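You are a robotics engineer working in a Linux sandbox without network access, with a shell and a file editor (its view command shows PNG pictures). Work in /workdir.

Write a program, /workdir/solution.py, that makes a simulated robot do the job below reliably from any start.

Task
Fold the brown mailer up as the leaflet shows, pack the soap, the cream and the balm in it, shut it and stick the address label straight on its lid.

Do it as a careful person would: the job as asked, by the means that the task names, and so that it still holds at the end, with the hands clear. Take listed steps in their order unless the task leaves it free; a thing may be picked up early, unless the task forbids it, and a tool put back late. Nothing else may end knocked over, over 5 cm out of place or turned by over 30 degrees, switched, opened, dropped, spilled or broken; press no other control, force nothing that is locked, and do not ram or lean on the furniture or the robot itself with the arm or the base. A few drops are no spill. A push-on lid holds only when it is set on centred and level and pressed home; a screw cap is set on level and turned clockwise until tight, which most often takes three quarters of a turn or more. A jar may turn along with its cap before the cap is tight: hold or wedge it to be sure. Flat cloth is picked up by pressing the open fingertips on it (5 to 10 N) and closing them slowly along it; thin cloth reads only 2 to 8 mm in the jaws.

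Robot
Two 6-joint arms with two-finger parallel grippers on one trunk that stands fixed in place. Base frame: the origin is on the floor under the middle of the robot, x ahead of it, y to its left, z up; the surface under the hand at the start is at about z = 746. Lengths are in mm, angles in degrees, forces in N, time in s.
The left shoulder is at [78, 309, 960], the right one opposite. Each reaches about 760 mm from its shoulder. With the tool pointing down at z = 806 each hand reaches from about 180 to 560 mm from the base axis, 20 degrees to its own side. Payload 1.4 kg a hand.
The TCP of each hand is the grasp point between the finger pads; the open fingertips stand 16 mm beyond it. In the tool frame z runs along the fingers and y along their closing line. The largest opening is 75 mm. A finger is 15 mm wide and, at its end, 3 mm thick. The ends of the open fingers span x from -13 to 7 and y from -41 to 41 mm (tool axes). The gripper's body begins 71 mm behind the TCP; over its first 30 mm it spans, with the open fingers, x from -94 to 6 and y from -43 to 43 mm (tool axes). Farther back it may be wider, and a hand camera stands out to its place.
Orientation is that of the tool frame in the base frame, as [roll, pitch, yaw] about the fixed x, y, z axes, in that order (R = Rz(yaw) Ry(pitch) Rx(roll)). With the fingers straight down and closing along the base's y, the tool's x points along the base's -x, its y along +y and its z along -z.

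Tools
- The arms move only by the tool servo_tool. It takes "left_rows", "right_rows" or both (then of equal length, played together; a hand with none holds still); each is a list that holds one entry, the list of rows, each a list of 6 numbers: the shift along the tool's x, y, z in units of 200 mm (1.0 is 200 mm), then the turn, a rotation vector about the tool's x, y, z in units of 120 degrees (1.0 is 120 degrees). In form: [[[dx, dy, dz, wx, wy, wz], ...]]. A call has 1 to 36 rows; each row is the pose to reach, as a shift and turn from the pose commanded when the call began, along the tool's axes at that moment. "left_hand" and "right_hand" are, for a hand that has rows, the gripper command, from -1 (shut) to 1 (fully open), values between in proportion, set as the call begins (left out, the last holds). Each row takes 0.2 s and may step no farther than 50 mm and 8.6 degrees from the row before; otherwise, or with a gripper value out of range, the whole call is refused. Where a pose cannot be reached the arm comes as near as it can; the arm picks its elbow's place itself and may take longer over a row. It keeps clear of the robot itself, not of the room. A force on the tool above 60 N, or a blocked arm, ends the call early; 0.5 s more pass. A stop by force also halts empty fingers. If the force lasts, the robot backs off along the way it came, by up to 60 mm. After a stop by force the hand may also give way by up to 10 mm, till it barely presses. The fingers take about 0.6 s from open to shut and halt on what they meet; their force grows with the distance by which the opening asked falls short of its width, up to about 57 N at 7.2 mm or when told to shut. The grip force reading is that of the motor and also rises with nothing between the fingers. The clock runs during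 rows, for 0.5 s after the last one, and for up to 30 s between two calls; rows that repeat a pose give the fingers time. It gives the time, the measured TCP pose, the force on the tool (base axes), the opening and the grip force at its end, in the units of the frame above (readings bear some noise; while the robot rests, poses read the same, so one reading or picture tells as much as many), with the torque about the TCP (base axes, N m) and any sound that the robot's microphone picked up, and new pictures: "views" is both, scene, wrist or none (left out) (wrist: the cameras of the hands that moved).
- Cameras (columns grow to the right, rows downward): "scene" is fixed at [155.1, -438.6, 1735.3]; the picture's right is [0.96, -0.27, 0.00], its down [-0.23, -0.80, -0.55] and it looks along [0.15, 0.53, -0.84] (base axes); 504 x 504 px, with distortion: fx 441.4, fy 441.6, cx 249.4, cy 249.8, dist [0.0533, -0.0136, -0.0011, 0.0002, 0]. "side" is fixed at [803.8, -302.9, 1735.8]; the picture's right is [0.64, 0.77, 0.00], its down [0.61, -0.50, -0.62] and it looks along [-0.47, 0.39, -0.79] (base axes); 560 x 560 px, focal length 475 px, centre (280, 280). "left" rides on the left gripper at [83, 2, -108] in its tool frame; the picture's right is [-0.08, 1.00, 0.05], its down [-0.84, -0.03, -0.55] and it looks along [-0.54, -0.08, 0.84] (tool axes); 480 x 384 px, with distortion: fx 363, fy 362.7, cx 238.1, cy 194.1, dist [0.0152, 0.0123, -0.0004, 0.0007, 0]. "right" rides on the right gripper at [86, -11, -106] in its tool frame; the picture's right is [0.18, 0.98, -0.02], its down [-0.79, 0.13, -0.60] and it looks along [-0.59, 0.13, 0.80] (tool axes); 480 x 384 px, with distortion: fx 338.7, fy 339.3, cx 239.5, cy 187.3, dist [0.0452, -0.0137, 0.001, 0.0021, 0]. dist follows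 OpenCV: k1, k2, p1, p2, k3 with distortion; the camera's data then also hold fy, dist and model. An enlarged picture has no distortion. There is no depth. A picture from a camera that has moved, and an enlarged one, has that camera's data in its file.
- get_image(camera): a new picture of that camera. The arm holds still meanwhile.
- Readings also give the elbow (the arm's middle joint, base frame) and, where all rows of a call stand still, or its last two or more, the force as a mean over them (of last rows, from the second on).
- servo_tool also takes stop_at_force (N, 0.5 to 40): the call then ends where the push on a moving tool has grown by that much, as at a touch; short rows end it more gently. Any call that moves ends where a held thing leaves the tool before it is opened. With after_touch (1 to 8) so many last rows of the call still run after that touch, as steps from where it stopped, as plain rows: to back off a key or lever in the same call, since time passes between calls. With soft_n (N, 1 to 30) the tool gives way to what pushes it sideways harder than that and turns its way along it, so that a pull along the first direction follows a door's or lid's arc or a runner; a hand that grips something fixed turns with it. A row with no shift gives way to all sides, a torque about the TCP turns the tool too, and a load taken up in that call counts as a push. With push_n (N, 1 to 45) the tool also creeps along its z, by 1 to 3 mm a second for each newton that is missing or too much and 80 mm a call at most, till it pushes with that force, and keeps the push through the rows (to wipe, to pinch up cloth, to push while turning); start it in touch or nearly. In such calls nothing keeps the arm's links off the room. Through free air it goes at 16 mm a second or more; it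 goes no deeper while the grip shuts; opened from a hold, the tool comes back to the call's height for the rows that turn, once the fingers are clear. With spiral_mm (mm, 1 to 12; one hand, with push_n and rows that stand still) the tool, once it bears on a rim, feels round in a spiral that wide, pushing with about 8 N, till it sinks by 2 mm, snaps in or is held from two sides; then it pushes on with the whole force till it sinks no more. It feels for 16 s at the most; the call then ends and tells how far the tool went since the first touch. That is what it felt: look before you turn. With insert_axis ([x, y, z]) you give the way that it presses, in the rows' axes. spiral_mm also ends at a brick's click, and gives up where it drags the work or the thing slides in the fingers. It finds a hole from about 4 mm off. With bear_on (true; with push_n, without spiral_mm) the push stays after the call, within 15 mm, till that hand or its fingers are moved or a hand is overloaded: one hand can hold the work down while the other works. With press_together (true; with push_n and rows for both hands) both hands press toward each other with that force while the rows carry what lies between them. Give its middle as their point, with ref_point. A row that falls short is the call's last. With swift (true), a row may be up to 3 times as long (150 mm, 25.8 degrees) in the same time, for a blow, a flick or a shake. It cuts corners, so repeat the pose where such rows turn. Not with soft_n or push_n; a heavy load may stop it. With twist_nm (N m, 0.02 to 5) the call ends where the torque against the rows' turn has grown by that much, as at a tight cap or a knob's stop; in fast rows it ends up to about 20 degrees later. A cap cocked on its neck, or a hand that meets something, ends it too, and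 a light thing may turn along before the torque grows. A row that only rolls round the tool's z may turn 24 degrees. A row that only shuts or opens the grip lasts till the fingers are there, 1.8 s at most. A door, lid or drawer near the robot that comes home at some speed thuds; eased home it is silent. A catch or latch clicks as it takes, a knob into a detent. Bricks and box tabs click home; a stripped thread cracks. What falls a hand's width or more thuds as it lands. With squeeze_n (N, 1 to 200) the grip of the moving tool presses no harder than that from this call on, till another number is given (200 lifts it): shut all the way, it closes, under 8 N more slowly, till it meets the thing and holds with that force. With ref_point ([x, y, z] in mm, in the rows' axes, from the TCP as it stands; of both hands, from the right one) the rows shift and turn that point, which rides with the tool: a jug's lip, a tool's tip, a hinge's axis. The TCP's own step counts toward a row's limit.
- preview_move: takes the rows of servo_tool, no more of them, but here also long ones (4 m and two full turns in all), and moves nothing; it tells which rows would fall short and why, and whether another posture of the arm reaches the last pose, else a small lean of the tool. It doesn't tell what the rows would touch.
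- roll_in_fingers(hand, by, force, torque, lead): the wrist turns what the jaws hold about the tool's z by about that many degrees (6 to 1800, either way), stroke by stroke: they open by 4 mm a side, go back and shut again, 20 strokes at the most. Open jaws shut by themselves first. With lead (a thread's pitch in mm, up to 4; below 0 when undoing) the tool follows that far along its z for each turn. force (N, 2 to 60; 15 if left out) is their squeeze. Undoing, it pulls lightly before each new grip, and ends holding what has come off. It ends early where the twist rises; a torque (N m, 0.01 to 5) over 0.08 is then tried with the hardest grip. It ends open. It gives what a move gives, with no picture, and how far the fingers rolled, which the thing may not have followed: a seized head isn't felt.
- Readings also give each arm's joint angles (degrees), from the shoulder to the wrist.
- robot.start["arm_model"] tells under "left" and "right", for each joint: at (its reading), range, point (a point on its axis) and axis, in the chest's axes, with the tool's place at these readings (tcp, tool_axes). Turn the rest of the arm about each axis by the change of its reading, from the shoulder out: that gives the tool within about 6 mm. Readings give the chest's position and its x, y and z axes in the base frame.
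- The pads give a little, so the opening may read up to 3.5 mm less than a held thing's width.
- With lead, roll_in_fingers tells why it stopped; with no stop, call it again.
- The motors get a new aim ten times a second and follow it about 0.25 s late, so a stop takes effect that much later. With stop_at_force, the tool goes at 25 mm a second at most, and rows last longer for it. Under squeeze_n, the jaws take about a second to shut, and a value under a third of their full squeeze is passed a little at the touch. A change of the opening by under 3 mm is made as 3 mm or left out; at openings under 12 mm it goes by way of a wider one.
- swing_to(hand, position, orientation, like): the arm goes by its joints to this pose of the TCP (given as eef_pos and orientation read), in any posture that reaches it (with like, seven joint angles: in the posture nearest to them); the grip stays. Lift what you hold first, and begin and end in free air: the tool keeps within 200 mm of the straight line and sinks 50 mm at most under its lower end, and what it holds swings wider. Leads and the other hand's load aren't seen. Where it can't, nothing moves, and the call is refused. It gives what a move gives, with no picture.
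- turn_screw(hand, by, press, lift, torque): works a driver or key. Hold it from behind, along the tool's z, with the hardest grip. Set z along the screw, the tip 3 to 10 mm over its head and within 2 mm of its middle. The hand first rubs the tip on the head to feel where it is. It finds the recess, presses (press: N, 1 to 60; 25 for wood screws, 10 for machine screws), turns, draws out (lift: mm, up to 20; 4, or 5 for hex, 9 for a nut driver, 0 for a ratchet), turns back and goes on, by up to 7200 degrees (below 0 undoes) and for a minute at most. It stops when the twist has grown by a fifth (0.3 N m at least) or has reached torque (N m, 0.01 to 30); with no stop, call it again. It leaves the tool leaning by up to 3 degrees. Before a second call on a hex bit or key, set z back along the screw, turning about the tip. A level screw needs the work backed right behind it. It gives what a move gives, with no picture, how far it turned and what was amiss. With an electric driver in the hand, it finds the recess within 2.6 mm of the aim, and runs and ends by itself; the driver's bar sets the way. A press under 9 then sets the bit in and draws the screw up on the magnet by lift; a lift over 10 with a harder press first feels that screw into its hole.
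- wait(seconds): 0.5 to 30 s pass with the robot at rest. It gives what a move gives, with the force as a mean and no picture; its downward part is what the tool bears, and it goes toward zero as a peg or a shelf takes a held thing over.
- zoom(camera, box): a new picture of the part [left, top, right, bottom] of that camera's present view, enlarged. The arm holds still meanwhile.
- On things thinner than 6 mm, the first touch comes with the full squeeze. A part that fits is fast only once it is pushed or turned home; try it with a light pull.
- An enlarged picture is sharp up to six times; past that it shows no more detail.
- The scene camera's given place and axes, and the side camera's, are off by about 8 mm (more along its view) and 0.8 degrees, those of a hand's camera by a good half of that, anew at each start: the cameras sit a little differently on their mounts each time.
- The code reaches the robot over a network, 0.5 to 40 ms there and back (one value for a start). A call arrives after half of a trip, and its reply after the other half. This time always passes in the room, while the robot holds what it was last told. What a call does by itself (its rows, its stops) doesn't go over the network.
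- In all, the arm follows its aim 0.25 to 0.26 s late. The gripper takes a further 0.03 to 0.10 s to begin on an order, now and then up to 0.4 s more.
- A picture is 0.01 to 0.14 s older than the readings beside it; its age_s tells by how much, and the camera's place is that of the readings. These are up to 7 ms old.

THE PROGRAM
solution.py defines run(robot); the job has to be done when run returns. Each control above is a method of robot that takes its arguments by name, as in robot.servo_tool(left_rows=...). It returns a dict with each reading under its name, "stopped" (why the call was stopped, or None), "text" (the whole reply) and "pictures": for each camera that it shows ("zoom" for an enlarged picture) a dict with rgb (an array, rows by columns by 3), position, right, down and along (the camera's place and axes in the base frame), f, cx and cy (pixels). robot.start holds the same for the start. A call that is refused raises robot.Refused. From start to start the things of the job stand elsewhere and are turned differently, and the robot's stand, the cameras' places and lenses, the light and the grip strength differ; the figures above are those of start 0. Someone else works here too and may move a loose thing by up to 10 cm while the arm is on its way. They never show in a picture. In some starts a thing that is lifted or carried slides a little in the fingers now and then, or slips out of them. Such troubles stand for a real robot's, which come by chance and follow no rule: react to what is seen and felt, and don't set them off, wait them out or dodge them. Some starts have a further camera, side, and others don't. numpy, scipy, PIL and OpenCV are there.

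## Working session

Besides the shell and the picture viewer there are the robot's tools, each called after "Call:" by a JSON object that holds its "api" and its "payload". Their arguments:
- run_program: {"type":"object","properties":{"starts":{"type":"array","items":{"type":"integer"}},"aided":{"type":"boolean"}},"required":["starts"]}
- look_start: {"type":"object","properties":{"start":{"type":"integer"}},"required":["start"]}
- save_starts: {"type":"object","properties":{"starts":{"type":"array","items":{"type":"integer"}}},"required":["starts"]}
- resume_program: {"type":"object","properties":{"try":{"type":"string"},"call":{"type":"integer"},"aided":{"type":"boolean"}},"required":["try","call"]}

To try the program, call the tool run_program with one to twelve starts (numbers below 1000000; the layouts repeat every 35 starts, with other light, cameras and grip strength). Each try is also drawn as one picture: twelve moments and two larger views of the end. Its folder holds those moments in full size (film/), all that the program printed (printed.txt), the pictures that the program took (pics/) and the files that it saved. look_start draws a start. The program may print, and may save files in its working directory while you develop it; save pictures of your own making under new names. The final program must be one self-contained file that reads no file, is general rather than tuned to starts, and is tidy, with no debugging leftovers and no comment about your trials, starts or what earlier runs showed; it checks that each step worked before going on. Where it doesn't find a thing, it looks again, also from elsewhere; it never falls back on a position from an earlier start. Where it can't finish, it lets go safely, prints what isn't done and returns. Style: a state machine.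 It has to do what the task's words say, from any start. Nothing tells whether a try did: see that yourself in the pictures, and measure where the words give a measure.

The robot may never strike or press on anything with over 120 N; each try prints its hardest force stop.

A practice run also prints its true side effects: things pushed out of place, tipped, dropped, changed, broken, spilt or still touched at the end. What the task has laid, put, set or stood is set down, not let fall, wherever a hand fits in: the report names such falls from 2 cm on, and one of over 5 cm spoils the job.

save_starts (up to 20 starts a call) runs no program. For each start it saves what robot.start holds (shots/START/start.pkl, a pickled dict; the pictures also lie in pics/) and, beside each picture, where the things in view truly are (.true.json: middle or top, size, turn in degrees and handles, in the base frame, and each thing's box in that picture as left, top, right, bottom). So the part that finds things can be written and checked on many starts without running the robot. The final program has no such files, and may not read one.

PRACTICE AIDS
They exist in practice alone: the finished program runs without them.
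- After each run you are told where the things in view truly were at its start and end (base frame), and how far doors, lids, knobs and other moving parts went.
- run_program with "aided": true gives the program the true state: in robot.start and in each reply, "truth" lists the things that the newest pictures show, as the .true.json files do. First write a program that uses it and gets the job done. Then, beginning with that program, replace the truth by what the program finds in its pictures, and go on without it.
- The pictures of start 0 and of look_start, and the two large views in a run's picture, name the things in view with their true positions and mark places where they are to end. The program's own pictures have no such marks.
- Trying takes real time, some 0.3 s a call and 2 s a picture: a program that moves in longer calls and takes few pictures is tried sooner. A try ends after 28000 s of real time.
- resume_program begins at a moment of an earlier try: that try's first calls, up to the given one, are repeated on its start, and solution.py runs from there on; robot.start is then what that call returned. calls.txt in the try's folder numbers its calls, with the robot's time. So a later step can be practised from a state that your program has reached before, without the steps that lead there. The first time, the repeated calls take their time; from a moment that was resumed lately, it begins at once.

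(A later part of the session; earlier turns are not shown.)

```bash
cd /workdir && export OMP_NUM_THREADS=1; cat tools/ed.py; python3 - <<'EOF'
import sys; sys.path.insert(0,'tools')
from ed import *
sub('src/m_label.py','''DROOP = 14.0

''','''DROOP = 14.0


def label_opening(tilt):
    """The opening at which one fingertip passes well under the label and the other well over it."""
    return max(28.0, 20.6 / math.sin(math.radians(tilt)))

''')
sub('src/m_label.py','''        tilts, turns = np.arange(40, 71, 5), (0, 15, 30, 45)

        def best_tilt(*stages):
            strain = np.max([self.strain("right", [at(*g, t) for g in grips for t in tilts], self.angles, 28, PANELS, False)
                             for at in stages], 0).reshape(len(grips), -1)
            cost = strain ** 2 + 5 * (strain > 0.9) + np.abs(tilts - 60) / 40
            return cost.min(1), tilts[cost.argmin(1)]

        take, take_tilts = best_tilt(*(lambda *g, k=k: self.at_feeder(*g, 28, *k) for k in ((12, -8), (-45, 90))))
''','''        tilts, turns = np.arange(30, 71, 5), (0, 15, 30, 45)

        def best_tilt(*stages):
            strain = np.max([[self.strain("right", [at(*g, t) for g in grips], self.angles, label_opening(t), PANELS, False)
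                              for t in tilts] for at in stages], 0).T
            cost = strain ** 2 + 5 * (strain > 0.9) + 50 * (strain > 1.3) + np.abs(tilts - 60) / 40 + np.maximum(40 - tilts, 0) / 2.5
            return cost.min(1), tilts[cost.argmin(1)]

        take, take_tilts = best_tilt(*(lambda *g, k=k: self.at_feeder(*g, label_opening(g[2]), *k) for k in ((12, -8), (-45, 90))))
''')
sub('src/m_label.py','if cost.min() > 8:','if cost.min() > 50:')
sub('src/m_label.py','np.interp(tilt, (40, 55), (32, 28))','label_opening(tilt)')
EOF
cat > /tmp/t1.py <<'EOF'
import sys; sys.path.insert(0,'/workdir/tools')
from data import *
job=job_of('089_start196',-4)
for dx in (0,-4,-8,-12):
    L=job.label
    job.label=job.obstacles['label']=Block(shifted(L.place,dx*EX),L.half); F=job.obstacles['feeder']; job.obstacles['feeder']=Block(shifted(F.place,dx*EX),F.half)
    try: g,t,lt,turn=job.plan_label(); print(why(job,'right',job.at_feeder(*g,t,label_opening(t),12,-8),job.angles,label_opening(t)))
    except Failure: pass
    print(DEV['notes'][-1]); job.label=job.obstacles['label']=L; job.obstacles['feeder']=F
EOF
python3 /tmp/t1.py; python3 tools/lab.py
```

```text
def sub(f,a,b,n=1):
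    f=f if '/' in f else '/workdir/src/'+f+'.py'
    s=open(f).read(); assert a in s,(f,a); open(f,'w').write(s.replace(a,b) if n==0 else s.replace(a,b,n))
def between(f,a,b,new):
    f=f if '/' in f else '/workdir/src/'+f+'.py'
    s=open(f).read(); i=s.index(a); j=s.index(b,i) if b else len(s); open(f,'w').write(s[:i]+new+s[j:])
q[ 22   7 165  -5 141 -57] margin 10 plate 7 table 49 mate 470 bottom 38 boxes [14, 128, 480, 9, 14, 447]
[0 0s] label plan (1, 40) 35 40 30 6.95
q[ 21   6 162   2 139 -58] margin 13 plate 7 table 50 mate 474 bottom 38 boxes [16, 127, 473, 9, 12, 446]
[0 0s] label plan (1, 40) 30 40 30 9.03
q[-66  31 128  48  44   0] margin 40 plate 7 table 48 mate 535 bottom 38 boxes [16, -1, 568, 9, 16, 627]
[0 0s] label plan (-1, -40) 40 55 15 9.56
q[-66  31 128  48  45  -1] margin 40 plate 5 table 48 mate 535 bottom 38 boxes [13, -1, 572, 9, 16, 627]
[0 0s] label plan (-1, -40) 40 55 15 9.57
0 [344.0, -276.0] 2.0  (1, 20) 40 55 0 0.73 | 1 [335.0, -360.0] -33.0  (1, 20) 55 55 0 0.26
2 [342.0, -487.0] 9.0  (-1, 0) 50 60 30 3.09 | 3 [410.0, -227.0] -30.0  (1, 10) 60 55 0 0.12
4 [390.0, -364.0] 10.0  (-1, 0) 50 60 30 3.11 | 5 [472.0, -374.0] -9.0  (1, 20) 60 55 0 0.12
6 [470.0, -373.0] -18.0  (1, 10) 60 55 0 0.12 | 7 [435.0, -372.0] 20.0  (1, 20) 45 55 0 1.17
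8 [341.0, -453.0] 13.0  (-1, 0) 50 60 30 3.15 | 9 [366.0, -465.0] 3.0  (-1, 0) 50 60 30 3.05
10 [482.0, -319.0] -13.0  (1, 10) 60 55 0 0.12 | 11 [353.0, -322.0] 0.0  (1, 20) 40 55 0 1.09
12 [506.0, -427.0] 10.0  (1, 20) 60 55 0 0.15 | 13 [416.0, -419.0] 15.0  (-1, 10) 60 60 30 3.01
14 [381.0, -447.0] -22.0  (1, 20) 45 55 0 0.56 | 15 [454.0, -439.0] -1.0  (1, 20) 50 55 0 0.48
16 [416.0, -331.0] 1.0  (1, 20) 40 55 0 0.63 | 17 [401.0, -457.0] 15.0  (-1, 10) 55 60 30 3.02
18 [392.0, -375.0] -29.0  (1, 20) 60 55 0 0.13 | 19 [329.0, -423.0] 4.0  (-1, -10) 50 60 30 3.23
20 [313.0, -273.0] -11.0  (1, 40) 40 40 30 4.39 | 21 [322.0, -402.0] -4.0  (1, 40) 40 40 30 4.31
22 [404.0, -263.0] 7.0  (1, 20) 45 55 0 0.54 | 23 [487.0, -317.0] -29.0  (1, -10) 60 55 0 0.12
24 [350.0, -440.0] -4.0  (-1, -10) 55 60 30 3.01 | 25 [403.0, -281.0] 18.0  (1, 20) 40 55 0 1.12
26 [399.0, -298.0] 4.0  (1, 20) 40 55 0 0.65 | 27 [427.0, -403.0] -17.0  (1, 20) 60 55 0 0.24
28 [467.0, -269.0] 43.0  (-1, 30) 55 55 45 3.33 | 29 [403.0, -496.0] -3.0  (1, 20) 40 55 0 0.81
30 [385.0, -327.0] -15.0  (1, 20) 55 55 0 0.25 | 31 [374.0, -398.0] 9.0  (-1, 0) 50 60 30 3.05
32 [479.0, -431.0] -36.0  (1, -10) 60 55 0 0.12 | 33 [486.0, -333.0] 16.0  (1, 20) 50 55 0 0.43
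34 [387.0, -275.0] 21.0  (1, 0) 35 55 0 3.04 | 
```

```bash
cd /workdir && export OMP_NUM_THREADS=1; sed -i 's/tilts, turns = np.arange(30, 71, 5)/tilts, turns = np.arange(25, 71, 5)/' src/m_label.py; cat > /tmp/t1.py <<'EOF'
import sys; sys.path.insert(0,'/workdir/tools')
from data import *
job=job_of('089_start196',-4); job.obstacles.pop('right')
for (x,y,a) in ((313,-273,-11),(322,-402,-4),(329,-423,4),(335,-360,-33),(344,-276,2)):
  for dx in (0,-8,-16):
    label=Block(placed(x+10.5+dx,y+3,a,75),LABEL)
    job.label=job.obstacles['label']=label; job.obstacles["feeder"] = Block(label.place @ frame(p=(28, 0, -40)), vec(58, 60, 37))
    w=''
    try: g,t,lt,turn=job.plan_label(); w=why(job,'right',job.at_feeder(*g,t,label_opening(t),12,-8),job.angles,label_opening(t))
    except Failure: pass
    print(x+dx,y,a,DEV['notes'][-1][17:],w)
EOF
python3 /tmp/t1.py; python3 - <<'EOF'
import glob,json,collections
D=collections.defaultdict(list)
for d in glob.glob('/workdir/shots/*'):
    n=int(d.split('/')[-1])
    for f in (glob.glob(d+'/pics/*.true.json')+glob.glob(d+'/*.true.json')):
        j=json.load(open(f)); L=[t for t in (j if isinstance(j,list) else j.get('things',j.get('truth'))) if t['name']=='address label']
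        if L: D[n%35].append((n,L[0]['centre'],L[0]['yaw'])); break
for k,v in sorted(D.items()):
    if len(v)>1: print(k,sorted(v))
EOF
```

```text
313 -273 -11  (1, 40) 40 40 30 4.66 q[ 52  31 130  47 137   1] margin 41 plate 8 table 49 mate 321 bottom 38 boxes [16, 465, 9, 16, 300]
305 -273 -11  (1, 40) 35 40 30 7.24 q[ 52  29 130  48 134  -3] margin 40 plate 4 table 49 mate 323 bottom 38 boxes [15, 462, 9, 14, 303]
297 -273 -11  (1, 40) 25 40 30 11.35 q[ 48  28 129  50 128 -13] margin 38 plate 6 table 51 mate 334 bottom 38 boxes [16, 444, 9, 12, 303]
322 -402 -4  (-1, -50) 55 60 30 2.98 q[-65  46 116  63  35 -25] margin 25 plate 13 table 33 mate 535 bottom 38 boxes [20, 560, 11, 21, 626]
314 -402 -4  (-1, -50) 55 60 30 3.02 q[-66  46 117  63  36 -26] margin 25 plate 13 table 32 mate 535 bottom 38 boxes [20, 568, 11, 21, 627]
306 -402 -4  (-1, -50) 55 60 30 3.08 q[-68  46 117  64  38 -28] margin 24 plate 11 table 31 mate 535 bottom 38 boxes [20, 576, 11, 21, 627]
329 -423 4  (-1, -40) 60 55 15 2.82 q[-67  46 111  65  35 -29] margin 23 plate 20 table 43 mate 535 bottom 38 boxes [26, 562, 12, 27, 627]
321 -423 4  (-1, -40) 60 55 15 2.86 q[-68  46 111  66  36 -31] margin 22 plate 20 table 42 mate 535 bottom 38 boxes [26, 569, 12, 27, 627]
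313 -423 4  (-1, -40) 60 55 15 2.92 q[-69  46 112  67  37 -33] margin 21 plate 20 table 41 mate 535 bottom 38 boxes [26, 577, 12, 27, 628]
335 -360 -33  (1, 20) 55 50 0 0.42 q[ 37  18 147  19 147  -7] margin 28 plate 16 table 67 mate 397 bottom 38 boxes [19, 443, 13, 26, 358]
327 -360 -33  (1, 20) 55 50 0 0.42 q[ 39  18 147  20 147  -5] margin 28 plate 16 table 67 mate 393 bottom 38 boxes [19, 452, 13, 26, 360]
319 -360 -33  (1, 20) 55 50 0 0.42 q[ 40  18 148  22 147  -2] margin 27 plate 15 table 67 mate 389 bottom 38 boxes [19, 460, 13, 26, 362]
344 -276 2  (1, 20) 40 50 0 0.86 q[ 45  -2 161   2 131 -47] margin 14 plate 15 table 72 mate 376 bottom 38 boxes [24, 491, 11, 19, 406]
336 -276 2  (1, 20) 40 50 0 1.29 q[ 47  -3 162   4 132 -44] margin 13 plate 7 table 72 mate 372 bottom 38 boxes [16, 499, 11, 19, 408]
328 -276 2  (-1, -50) 40 55 15 3.49 q[-42  30 140  33  35  13] margin 33 plate 11 table 34 mate 530 bottom 38 boxes [18, 511, 8, 12, 515]
0 [(0, [344.0, -276.0, 821.0], -88.0), (35, [344.0, -276.0, 821.0], -88.0), (70, [344.0, -276.0, 821.0], -88.0)]
5 [(5, [472.0, -374.0, 822.0], -99.0), (40, [472.0, -374.0, 822.0], -99.0), (75, [472.0, -374.0, 822.0], -99.0)]
31 [(31, [374.0, -398.0, 819.0], -81.0), (66, [374.0, -398.0, 819.0], -81.0), (101, [374.0, -398.0, 819.0], -81.0), (136, [374.0, -398.0, 819.0], -81.0)]
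```

```bash
cd /workdir && cat src/h_walls.py src/i_sides.py src/j_pack.py
```

```text
from g_sight import *  # DEV


# ---------------------------------------------------------------- front and back walls, ears

OVERBEND, SET_AT = 140.0, 150.0


def turned_for_folding(x, y):
    """The farther left the blank lies, the more it is turned and moved off for the left hand to get under its lid."""
    return placed(np.clip(392 + 0.33 * y, x, x + 40), y, np.clip(13 + 0.13 * y, 4, 24))


class WallFolder(Looker):
    """Card springs back by about two fifths, so each crease is held far beyond square until it sets."""

    def flap_rim(self, side, u, outer=0.0, roll=0.0):
        angles = {side + " outer": outer, side + " top": roll / 2, side + " inner": roll / 2}
        return self.rim(side + " inner", (u, SIGN[side] * INNER_END), SIGN[side] * 90, angles)

    def pry(self, hand):
        """Get a fingertip under the side flap: bear on its edge and carry that up until the crease gives, then slide in."""
        arm, way, opening = self.arms[hand], SIGN[hand], 50
        rim, spot = self.flap_rim(hand, -2), vec(0, way * opening / 2, TIP[2])
        inward = -rim[:3, 1]

        def at(out, up, tilt):
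            return fork(rim, way, opening, tilt, 0, out, up + 1.9 * math.sin(math.radians(tilt)))

        def astray():
            return apply(arm.pose, spot) - apply(arm.goal, spot)

        def table():
            self.rig.press(hand, -3 * EZ, 2)
            return astray()[2] + 0.3

        for _ in range(3 * (self.face(hand + " inner", (0, way * INNER_END, 0))[0][2] < 9)):
            self.go(hand, at(7, 22, 12), opening, [at(7, 0, 12)], 40)
            z = table()
            self.rig.play({hand: [at(out, z, 12) for out in (7, 5, 3, 1, -0.5, -0.5, -0.5)]}, None,
                          {hand: [push * inward - 1.5 * EZ for push in (0, 0.8, 1.5, 1.8, 2.7, 2.7, 3)]})
            rolls = (0, 2, 5, 9, 14, 20, 27, 34, 41, 48, 52)
            arc = [self.flap_rim(hand, -2, min(roll / 2, 3), roll) for roll in rolls]
            self.rig.play({hand: [shifted(at(-0.5, z, 12), (r - rim)[:3, 3]) for r in arc]}, None,
                          {hand: [r[:3, :3] @ vec(0, -min(3.5 + a / 3, 7.5), min(0.3 + a / 16, 2)) for r, a in zip(arc, rolls)]})
            st(self, "rubbed", hand, spot)  # TRACE
            if astray() @ arc[-1][:3, 1] > -10:
                self.rig.call("wait", seconds=2)
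                st(self, "rubbed", hand, spot)  # TRACE
                self.rig.line(hand, [at(12, 75, 20)])
                break
        self.go(hand, at(9, 25, 45), opening, [at(7, 0, 45)], 50)
        z = table()
        st(self, "set", hand, spot)  # TRACE
        self.rig.play({hand: [at(out, z, 45) for out in (7, 5, 2, -1, -4, -7)]}, None,
                      {hand: [0 * inward, inward, 2 * inward - 0.3 * EZ]})
        st(self, "wedged", hand, spot)  # TRACE

    def tip_up(self):
        """Take the left flap and swing the blank up round its front crease, so that the lid leaves the table."""
        hand, roll = "left", 40
        turned = turned_for_folding(*self.place[:2, 3])

        def grasp(lean, angle=0.0, share=0.0, opening=THICK):
            tipping = blend(self.place, turned, share) @ folded({"bottom": angle})["bottom"] @ inv(self.place)
            return tipping @ fork(self.flap_rim(hand, 28, 0, roll), 1, opening, 90, lean, depth=24)

        lean, swing = self.choose(
            hand, [(abs(b - 20) / 100 - a / 15, (b, a)) for b in range(0, 46, 5) for a in (55, 60, 65)],
            [(lambda b, a, k=k: grasp(b, k * a), {}, THICK) for k in (0, 0.5, 1)]
            + [(lambda b, a: grasp(b, 22, 1), {}, THICK)], False, ["left inner"])
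        self.hold("right", -2, [-45], 24)
        self.pry(hand)
        self.rig.line(hand, [fork(self.flap_rim(hand, -2), 1, 50, 48, 0, -18, 9),
                             shifted(grasp(lean, opening=50), -9 * EZ)], 40)
        st(self, "under", hand)  # TRACE
        self.rig.play({hand: [shifted(grasp(lean, opening=w), -k * EZ)
                              for w, k in ((34, 9), (18, 9), (3, 8), (3, 4), (3, 0))]}, {hand: 0})
        st(self, "gripped", hand)  # TRACE
        if self.arms[hand].opening < 1:
            raise Failure("the side flap did not come off the table")
        self.hold("right", -88, [-45], 18, [{}, {"bottom": swing}])
        self.rig.line(hand, [grasp(lean, a) for a in np.arange(5, swing + 1, 5)], 60)
        st(self, "swung", hand)  # TRACE
        self.rig.call("wait", seconds=6)
        self.rig.line(hand, [grasp(lean, a) for a in np.arange(swing - 5, 24, -5)], 60)
        self.angles.update({"bottom": 22, "front": 0, "left top": 13})
        self.release("right")
        self.rig.line(hand, [grasp(lean, 22, k) for k in (0, 0.33, 0.67, 1)], 50)
        self.place = turned
        self.hold("right", -88, [-45], 14)
        self.rig.grip(hand, 30)
        self.rig.line(hand, [backed(self.arms[hand].goal, 65)])
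        st(self, "released", hand)  # TRACE

    def behind(self, panel, point, changes, off=0.0):
        """A stop on the outer face of a panel, in the shape that the mailer has after these changes."""
        angles = self.shape(changes)
        place, normal = self.face(panel, (*point, -off), angles)
        return Stop(place, -normal, angles)

    def raise_back(self):
        """Prop the lid on the left fingers, press the bottom down and swing the back wall upright."""
        if "right" not in self.holds:
            self.hold("right", -88, [-45], 14, [{"bottom": 22, "front": 0}])
            self.angles.update(bottom=min(self.angles["front"] - 5, 22), front=0)
            self.look("left", "lid", "left wing")
        stops = [self.behind("lid", (138, v), {"left wing": w}, off) for v, w, off in ((150, 0, 16), (114, 10, 16), (78, 40, 4))]
        stops += [self.behind("lid", (150, 78), {"bottom": 0, "back": a, "left wing": w})
                  for a, w in ((44, 40), (62, 20), (80, 0), (98, 0))]
        outside, under, *poses = self.plan("left", stops, mate=False)
        self.go("left", outside, 0, [under, shifted(poses[0], -6 * EZ), poses[0]])
        self.hold("right", 12, [25], 26, [{"bottom": 0, "front": 27, "back": a} for a in (90, 100)])
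        self.angles.update(bottom=0, front=27, back=50)
        self.shove("left", poses[1:], [-2.5 * s.normal for s in stops[3:]], 35)
        st(self, "raised", "left")  # TRACE
        self.rig.call("wait", seconds=6)
        self.rig.line("left", poses[-2:0:-1], 80)
        self.release("right")
        st(self, "let go", "left")  # TRACE

    def crease(self, hand, panel, point, shapes, force, seconds, rest):
        """Push on a panel's outer face so that the mailer goes through these shapes, and ease back to one of them."""
        stops = [self.behind(panel, point, a, 10 * (i == 0)) for i, a in enumerate(shapes)]
        poses = self.plan(hand, stops)
        self.go(hand, poses[0], 0)
        self.shove(hand, poses, [-force * s.normal * min(1, i / 3) for i, s in enumerate(stops)], 35)
        st(self, panel, hand)  # TRACE
        self.rig.call("wait", seconds=seconds)
        self.rig.line(hand, poses[rest:-1][::-1], 45)
        st(self, panel, hand)  # TRACE

    def square_back(self, hand):
        """Nearly upright, the back wall has its ear under the side flap's way and its lid behind it."""
        self.crease(hand, "lid", (175, SIGN[hand] * 70), [{"back": self.angles["back"]}, {"back": 87}], 2.5, 0.5, 0)
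        self.angles["back"] = 85

    def bear_down(self, hand, wall, spot=TIP):
        """Press a wall on over while its ears give way, and keep it there until its crease has set."""
        arm, force = self.arms[hand], 10.0
        push = unit(self.panel(wall, {wall: OVERBEND})[:3, 2] - 2.2 * EZ)
        for _ in range(10):
            self.rig.press(hand, force * push, 4)
            u, _, z = apply(inv(self.place) @ arm.pose, spot)
            along = DEPTH + (u if wall == "front" else -u)
            angle = 180 - math.degrees(math.atan2(z - 5, along))
            st(self, f"{wall} {force:.0f} N {angle:.0f}", hand)  # TRACE
            force = np.clip(force + np.clip(1.5 * (SET_AT - angle), -7, 5), 4, 30)
        self.rig.press(hand, 3 * push, 3)
        self.angles.update({wall: 88, f"left {wall} ear": -14, f"right {wall} ear": -14})

    def hold_flap(self):
        if self.holds.get("right") != "flap":
            self.hold("right", 0, [-188], 40, [{"back": a} for a in range(70, 145, 8)], 72)

    def set_back(self):
        now = self.angles["back"]
        steps = np.linspace(now, 118, 1 + math.ceil((118 - now) / 25))
        # A push high on the lid is light, and does not drag the blank round the hand that holds it.
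        stops = [self.behind("lid", (np.interp(a, (85, 118), (190, 148)), 60), {"back": a}, 9 * (a == now)) for a in steps]
        stops += [self.behind("back", point, {"back": a}) for point, a in (((126, 55), 124), ((110, 38), 129), ((110, 38), OVERBEND))]
        stops[-1].lean = 15
        poses = self.plan("left", stops)
        pushes = [-s.normal * 4 * min(1, (s.angles["back"] - now) / 90) for s in stops]
        for i in (-3, -2):
            pushes[i] += 2 * unit(stops[-2].point - stops[-4].point)
        self.go("left", poses[0], 0)
        self.shove("left", poses, pushes, 35)
        st(self, "back", "left")  # TRACE
        self.bear_down("left", "back")
        self.rig.line("left", poses[max(0, np.searchsorted(steps, 82) - 1):-1][::-1], 80)
        st(self, "back", "left")  # TRACE

    def set_front(self):
        """Carry the front wall's edge up on an open finger, then push it on over with the fingertip."""
        hand, opening = "left", 26
        steps = [self.angles["front"] - 8] + [a for a in range(40, 146, 15) if a > self.angles["front"] + 5]

        def at(way, tilt, lean, v, angle, out=0.0):
            tip = polar(62.6, angle) - polar(11, max(angle, 90 - tilt)) + MID
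            return fork(self.rim("bottom", (-DEPTH, v), 180), way, opening, tilt, lean, tip[0] + out, max(tip[1], 5))

        # The nearer the push is to the hand that holds the blank, the less it turns it.
        options = [(abs(t - 20) / 40 + abs(b) / 100 + v / 130, (w, t, b, v))
                   for w in (1, -1) for t in (8, 14, 20) for b in (-20, 0, 20) for v in (22, -22, -36)]
        pick = self.choose(hand, options, [(lambda *o, a=a: at(*o, a, 6), self.shape({"front": 0}), opening)
                                           for a in (steps[0], 90, 145)])
        first = at(*pick, steps[0], 6)
        self.go(hand, shifted(first, 40 * EZ), opening, [first])
        poses = [at(*pick, a) for a in steps]
        self.shove(hand, poses, [max(0, a - 25) / 24 * self.panel("front", {"front": a})[:3, 2] for a in steps], 11)
        st(self, "front", hand)  # TRACE
        self.bear_down(hand, "front", vec(0, pick[0] * opening / 2, TIP[2]))
        self.rig.line(hand, [at(*pick, a) for a in (130, 110, 90, 70)] + [shifted(at(*pick, 70), 30 * EZ)], 80)
        st(self, "front", hand)  # TRACE

    def fold_ear(self, side, wall):
        """The push is low on the ear, so that it hardly tips the wall that carries it."""
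        ear, end = f"{side} {wall} ear", 157
        now, upright = self.angles[ear], self.angles[wall]
        steps = np.linspace(now, end, 1 + math.ceil((end - now) / 24))
        sunk = min(upright, 76) if ear == "left back ear" else upright
        shapes = [{ear: a, wall: np.interp(a, (90, end), (upright, sunk))} for a in steps]
        point = (70 if wall == "back" else -68, SIGN[side] * 139)
        self.crease(side, ear, point, shapes, 2.0, 8, max(0, np.searchsorted(steps, 86) - 1))
        self.angles.update({ear: 93, wall: sunk})
from h_walls import *  # DEV


# ---------------------------------------------------------------- the double side walls

def on_flap(outer, roll, along):
    """How far out from the side crease, and how high, a point on the inner wall's outer face is."""
    return (polar(TOP_AT - WIDTH, outer) + polar(INNER_AT - TOP_AT, outer + roll / 2) + polar(along, outer + roll)
            + polar(MID, outer + roll - 90) + (0, MID))


class SideFolder(WallFolder):

    def take_front(self, hand, shapes=()):
        """Grip the front wall from above. That squares it, and the box then goes with this hand."""
        if self.holds.get(hand) == "front":
            return
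        self.release(hand)
        self.make_way(hand)
        s, opening = SIGN[hand], 44
        upright = self.shape({"front": 90})

        def at(way, lean, v):
            return fork(self.rim("front", (-DEPTH - HEIGHT, s * v), 180, upright), way, THICK, 90, lean, depth=28)

        options = [(w, b, v) for w in (1, -1) for b in range(-40, 41, 10) for v in (24, 40, 56)]
        centres, radii, _ = body_spheres(self.arms[hand], [at(*o) for o in options], 0)
        across = (radii - s * apply(inv(self.place), centres)[..., 1]).max(1)
        pose = at(*self.choose(hand, list(zip(across / 80, options)),
                               [(at, {**upright, **a}, opening) for a in shapes or [{}]], False, ["front"]))
        self.go(hand, shifted(pose, 45 * EZ), opening, [pose])
        self.rig.grip(hand, 0)
        st(self, "took", hand)  # TRACE
        self.holds[hand] = "front"
        if not 1 < self.arms[hand].opening < 5:
            raise Failure("the front wall is not in the fingers")
        self.rig.press(hand, -12 * EZ)
        slip = gap(self.place, self.arms[hand].pose)[:3] - gap(self.place, pose)[:3]
        self.angles, self.grasp = upright, shifted(inv(self.place) @ pose, slip * EY)
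        self.follow(hand)

    def take_side(self, hand):
        """Grip a finished side wall from above, near its front end."""
        if self.holds.get(hand) == "side":
            return
        self.make_way(hand)
        s = SIGN[hand]
        crease = self.rim("bottom", (-12, s * WIDTH), s * 90)

        def at(lean):
            return fork(crease, s, 9.7, 0, -s * lean, MID, 42)

        pose = at(*self.choose(hand, [(abs(b - 48) / 50, (b,)) for b in range(20, 57, 4)], [(at, self.angles, 36)],
                               skip=[n for n in PANELS if n.startswith(hand) and "wing" not in n]))
        self.go(hand, shifted(pose, 36 * EZ), 36, [pose])
        self.rig.grip(hand, 0)
        st(self, "took", hand)  # TRACE
        self.holds[hand] = "side"
        if not 6 < self.arms[hand].opening < 12:
            raise Failure("the side wall is not in the fingers")
        self.grasp = inv(self.place) @ pose
        self.rig.press(hand, -6 * EZ)

    def follow(self, hand):
        """The box stands where the hand that grips it has got to."""
        pose = self.arms[hand].pose
        turn = placed(0, 0, heading_of(pose @ inv(self.grasp)))
        self.place = shifted(turn, (pose[:3, 3] - apply(turn, self.grasp[:3, 3])) * vec(1, 1, 0))

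    def carry(self, hand, place):
        """Slide the held box to another place."""
        self.make_way(hand)
        self.shove(hand, [place @ self.grasp] * 2, [np.zeros(3), -8 * EZ], 50)
        self.follow(hand)

    def heel(self, hand, rise):
        """Roll the held box so that its flap on the far side from this hand leaves the table."""
        foot = EAR_END if self.angles[hand + " back ear"] < 45 else WIDTH
        pose = self.place @ hinge(SIGN[hand] * foot * EY, -SIGN[hand] * EX, math.degrees(rise / (foot + INNER_END))) @ self.grasp
        self.shove(hand, [pose, pose], [np.zeros(3), -12 * EZ * (rise == 0)], 40)
        if rise == 0:
            self.follow(hand)

    def raise_flap(self, hand):
        """Carry the side flap up by its edge until the outer wall stands and the inner wall leans in."""
        s, opening = SIGN[hand], 30
        crease = self.rim("bottom", (-2, s * WIDTH), s * 90)
        length = INNER_END - INNER_AT

        def at(lean, outer, roll):
            tilt = np.interp(outer, (10, 90), (40, 25))
            tip = on_flap(outer, roll, length) - polar(15, max(outer + roll, 90 - tilt))
            return fork(crease, s, opening, tilt, -s * lean * min(1, outer / 60), tip[0], max(tip[1], 4))

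        steps = ((10, 8), (25, 12), (45, 16), (65, 22), (82, 32), (92, 50), (94, 75))
        lean, = self.choose(hand, [(b / 200, (b,)) for b in range(0, 41, 5)],
                            [(lambda b, k=k: at(b, *k), self.angles, opening) for k in steps[2::2]])
        self.go(hand, fork(crease, s, 50, 40, 0, 180, 75), 50)
        edge = on_flap(self.angles[hand + " outer"], self.angles[hand + " top"] + self.angles[hand + " inner"], length)
        self.heel(other(hand), max(72 - edge[1], 1))
        st(self, "heeled", other(hand))  # TRACE
        self.rig.line(hand, [fork(crease, s, 50, 40, 0, *tip) for tip in ((150, 56), (108, 38))], 50)
        self.heel(other(hand), 0)
        crease = self.rim("bottom", (-2, s * WIDTH), s * 90)
        st(self, "under", hand)  # TRACE
        self.shove(hand, [at(lean, *k) for k in steps[1:]], [crease[:3, :3] @ vec(0, *polar(1, sum(k) + 90)) for k in steps[1:]],
                   60, opening)
        st(self, "flap up", hand)  # TRACE
        self.rig.call("wait", seconds=5)
        self.rig.line(hand, [at(lean, *k) for k in ((85, 55), (65, 40), (45, 28), (32, 22))], 80)
        st(self, "flap eased", hand)  # TRACE
        self.angles.update({hand + " outer": 36, hand + " top": 33, hand + " inner": 3})

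    def roll_flap(self, hand):
        """One finger rolls the inner wall over the ears, the other backs the outer wall; then they pinch."""
        s, wide = SIGN[hand], 62
        crease = self.rim("bottom", (28, s * WIDTH), s * 90)
        outer, roll = self.angles[hand + " outer"], self.angles[hand + " top"] + self.angles[hand + " inner"]

        def over(lean, outer, roll, tilt, off=0.0):
            tip = on_flap(outer, roll, 38) + polar(off + 1, outer + roll - 90) + polar(wide, -tilt)
            less = np.interp(outer + roll, (80, 200), (lean - 22, 0))
            return shifted(fork(crease, s, wide, tilt, s * (less - lean), *tip), -1.2 * less * self.place[:3, 0])

        def astride(lean, opening, height, tilt):
            return fork(crease, s, opening, tilt, -s * lean, MID, height)

        steep = np.clip(112 - outer - roll, 20, 50)
        steps = [(outer, roll, steep, 10), ((outer + 85) / 2, roll + 8, steep)]
        steps += [k for k in ((86, 55, 22), (92, 80, 20)) if k[1] > roll + 8] + [(92, 108, 15)]
        lean, = self.choose(hand, [(b / 50, (b,)) for b in (44, 48)],
                            [(lambda b: over(b, *steps[0]), self.angles, wide),
                             (lambda b: over(b, *steps[-1]), self.angles, wide),
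                             (lambda b: astride(b, 12, 25, 0), self.angles, 30)],
                            skip=[n for n in PANELS if n.startswith(hand) and "wing" not in n])
        if roll < 90:
            self.go(hand, over(lean, *steps[0]), wide)
            self.shove(hand, [over(lean, *k) for k in steps[1:]],
                       [crease[:3, :3] @ vec(0, *polar(1 + k[1] / 40, k[0] + k[1] + 90)) for k in steps[1:]], 45)
        else:
            # A flap that has been rolled before is lifted by its outer wall, or its edge would come down on the ears.
            first, *arc = [fork(crease, s, 75, 96 - a, -s * lean * a / 90, *(polar(56, a) + (MID, 0)))
                           for a in np.linspace(outer - 14, 90, 5)]
            self.go(hand, backed(first, 25), 75, [first, *arc], 40)
            self.rig.line(hand, [astride(lean, 60, 56, 8)] * 2, grip=60)
        st(self, "over", hand)  # TRACE
        self.holds[hand] = "side"
        for opening, height, tilt in ((52, 38, 6), (36, 30, 2), (20, 24, 0)):
            self.shove(hand, [astride(lean, opening, height, tilt)] * 2, [-1.5 * EZ] * 2, 50, opening)
        self.angles.update({f"{hand} {part}": 90.0 for part in ("outer", "top", "inner", "front ear", "back ear")})
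        arm, palm = self.arms[hand], 66 - 79 * math.cos(math.radians(lean)) + 6.5 * math.sin(math.radians(lean))
        for attempt in range(9):
            self.rig.play({hand: [astride(lean, 9, palm + 8, 0)] * 5}, {hand: 0}, squeeze_n=200)
            st(self, "shut", hand)  # TRACE
            if arm.opening < 6:
                raise Failure(f"the {hand} wall is not in the fingers")
            if arm.opening > 9.4:
                # The tabs scrape on the bottom: rolling the shut hand outward lifts the inner wall.
                self.rig.line(hand, [astride(lean, 14, palm + 12, 9)] * 3)
                st(self, "sheared", hand)  # TRACE
                if arm.opening < 11.5 + 0.3 * attempt:
                    self.rig.line(hand, [astride(lean, 9, palm + 8, 0)] * 3)
                    st(self, "shut", hand)  # TRACE
            if arm.opening < 9.8 + 0.3 * attempt and self.rig.heard.count("click") < 2:
                # The tabs stand on the bottom: with a slack grip the palm presses them into their slots.
                self.rig.grip(hand, 0, squeeze_n=9)
                self.shove(hand, [astride(lean, 9, palm + k, 0) for k in (0, 0, 0, 0, 9, 9, 9)],
                           [-min(12 + 2 * attempt, 24) * k * EZ for k in (1, 1, 1, 1, 0, 0, 0)], 30)
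                st(self, "press", hand)  # TRACE
            if self.rig.heard.count("click") > 1:
                break
            self.rig.grip(hand, 26, squeeze_n=200)
        if "click" not in self.rig.heard:
            self.angles.update({f"{hand} outer": 80, f"{hand} top": 75, f"{hand} inner": 55})
            raise Failure(f"the tabs of the {hand} wall did not click home")
        self.rig.play({hand: [astride(lean, 9, palm + 4, 0)] * 3}, {hand: 0}, {hand: [-6 * EZ]}, squeeze_n=200)
        self.rig.heard = ""
        self.walls.append(hand)
        self.angles.update(front=89.5, back=89.5)
        self.follow(other(hand))
        self.grasp = inv(self.place) @ arm.pose
from i_sides import *  # DEV


# ---------------------------------------------------------------- the goods

SQUEEZE = {"cream": 4, "balm": 4, "soap": 7}
# Each lies across the box: how far back, and how the hand is rolled to clear the walls and the lid.
BERTHS = {"cream": (14, -8), "balm": (-18, -1), "soap": (-4, -6)}
GRIP_HEIGHT = 6
# What a hand carries: the poses that would put it back, and how it is held.
Burden = namedtuple("Burden", "way_back grip")


class Packer(SideFolder):

    def pick(self, name):
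        """Take a carton across its width, slowly and lightly."""
        hand, arm, carton = "left", self.arms["left"], self.goods[name]
        width = 2 * carton.half[1]
        opening = min(width + 18, 75)

        def at(flip, lean, roll):
            axes = rot(EX, roll) @ rot(EY, lean) @ leaning(0, 0, 0)
            return carton.place @ placed(0, 0, flip) @ tip_pose((0, 0, GRIP_HEIGHT - carton.half[2]), axes)

        options = [(abs(b - 20) / 60 + abs(r) / 15, (f, b, r))
                   for f in (0, 180) for b in range(5, 51, 5) for r in range(-24, 25, 6)]
        del self.obstacles[name]
        try:
            flip, lean, roll = self.choose(hand, options, [(at, self.angles, opening)])
        finally:
            self.obstacles[name] = carton
        pose = at(flip, lean, roll)
        above = self.within_reach(hand, shifted(backed(pose, 25), 15 * EZ))
        self.go(hand, above, opening, [above])
        if not self.still_lies(name):
            raise Failure(f"the {name} has been moved")
        self.rig.line(hand, [pose], 40)
        if arm.pose[2, 3] < pose[2, 3] + 7:
            self.rig.grip(hand, 0, 9, squeeze_n=SQUEEZE[name])
        st(self, "gripped " + name, hand); note(lab(name))  # TRACE
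        if not width / 2 - 2 < arm.opening < width + 10:
            self.rig.line(hand, [pose, pose, above], 60, opening)
            raise Failure(f"the {name} is not in the fingers")
        del self.obstacles[name]
        reach = carton.half[0] - carton.half[1]
        arm.load = [(*p, np.hypot(*carton.half[1:]) + 3)
                    for p in apply(inv(pose) @ carton.place, np.linspace(-reach * EX, reach * EX, 4))]
        self.burdens[hand] = Burden([above, pose], lean)
        self.rig.line(hand, [above], 60)
        self.check_carton(name)

    def check_carton(self, name):
        if self.arms["left"].opening < 10:
            self.unload("left", 0)
            raise Failure(f"the {name} has slipped out of the fingers")

    def unload(self, hand, opening):
        del self.burdens[hand]
        self.arms[hand].load = []
        self.rig.grip(hand, opening, 3, squeeze_n=200)

    def put_back(self, hand):
        above, pose = self.burdens[hand].way_back
        self.go(hand, above, None, [pose], 40)
        self.unload(hand, self.arms[hand].opening + 14)
        self.rig.line(hand, [above], 60)

    def stow(self, name):
        """Set the carton down in the box. The soap lies on the other two."""
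        hand, arm = "left", self.arms["left"]
        floor = THICK + (name == "soap") * CARTON_HEIGHT
        u, roll = BERTHS[name]
        axes = rot(EX, roll) @ rot(EY, self.burdens[hand].grip) @ leaning(0, 0, 0)
        pose = self.place @ placed(u, 0, 90) @ tip_pose((0, 0, floor + GRIP_HEIGHT), axes)
        above = shifted(pose, (HEIGHT + 30 - floor) * (EZ + math.tan(math.radians(roll)) * self.place[:3, 0]))
        self.go(hand, above, None, [above] * 6)
        st(self, "above", hand); note(lab(name))  # TRACE
        self.check_carton(name)
        self.shove(hand, [shifted(pose, 10 * EZ), pose, pose, pose], [-k * EZ for k in (0, 0, 1.5, 1.5)], 50)
        st(self, "down", hand); note(lab(name))  # TRACE
        if arm.pose[2, 3] > pose[2, 3] + 16:
            self.rig.line(hand, [above], 80)
            raise Failure(f"the {name} does not go down into the box")
        self.unload(hand, arm.opening + 7)
        self.rig.line(hand, [above], 80)
        st(self, "out", hand); note(lab(name))  # TRACE
```

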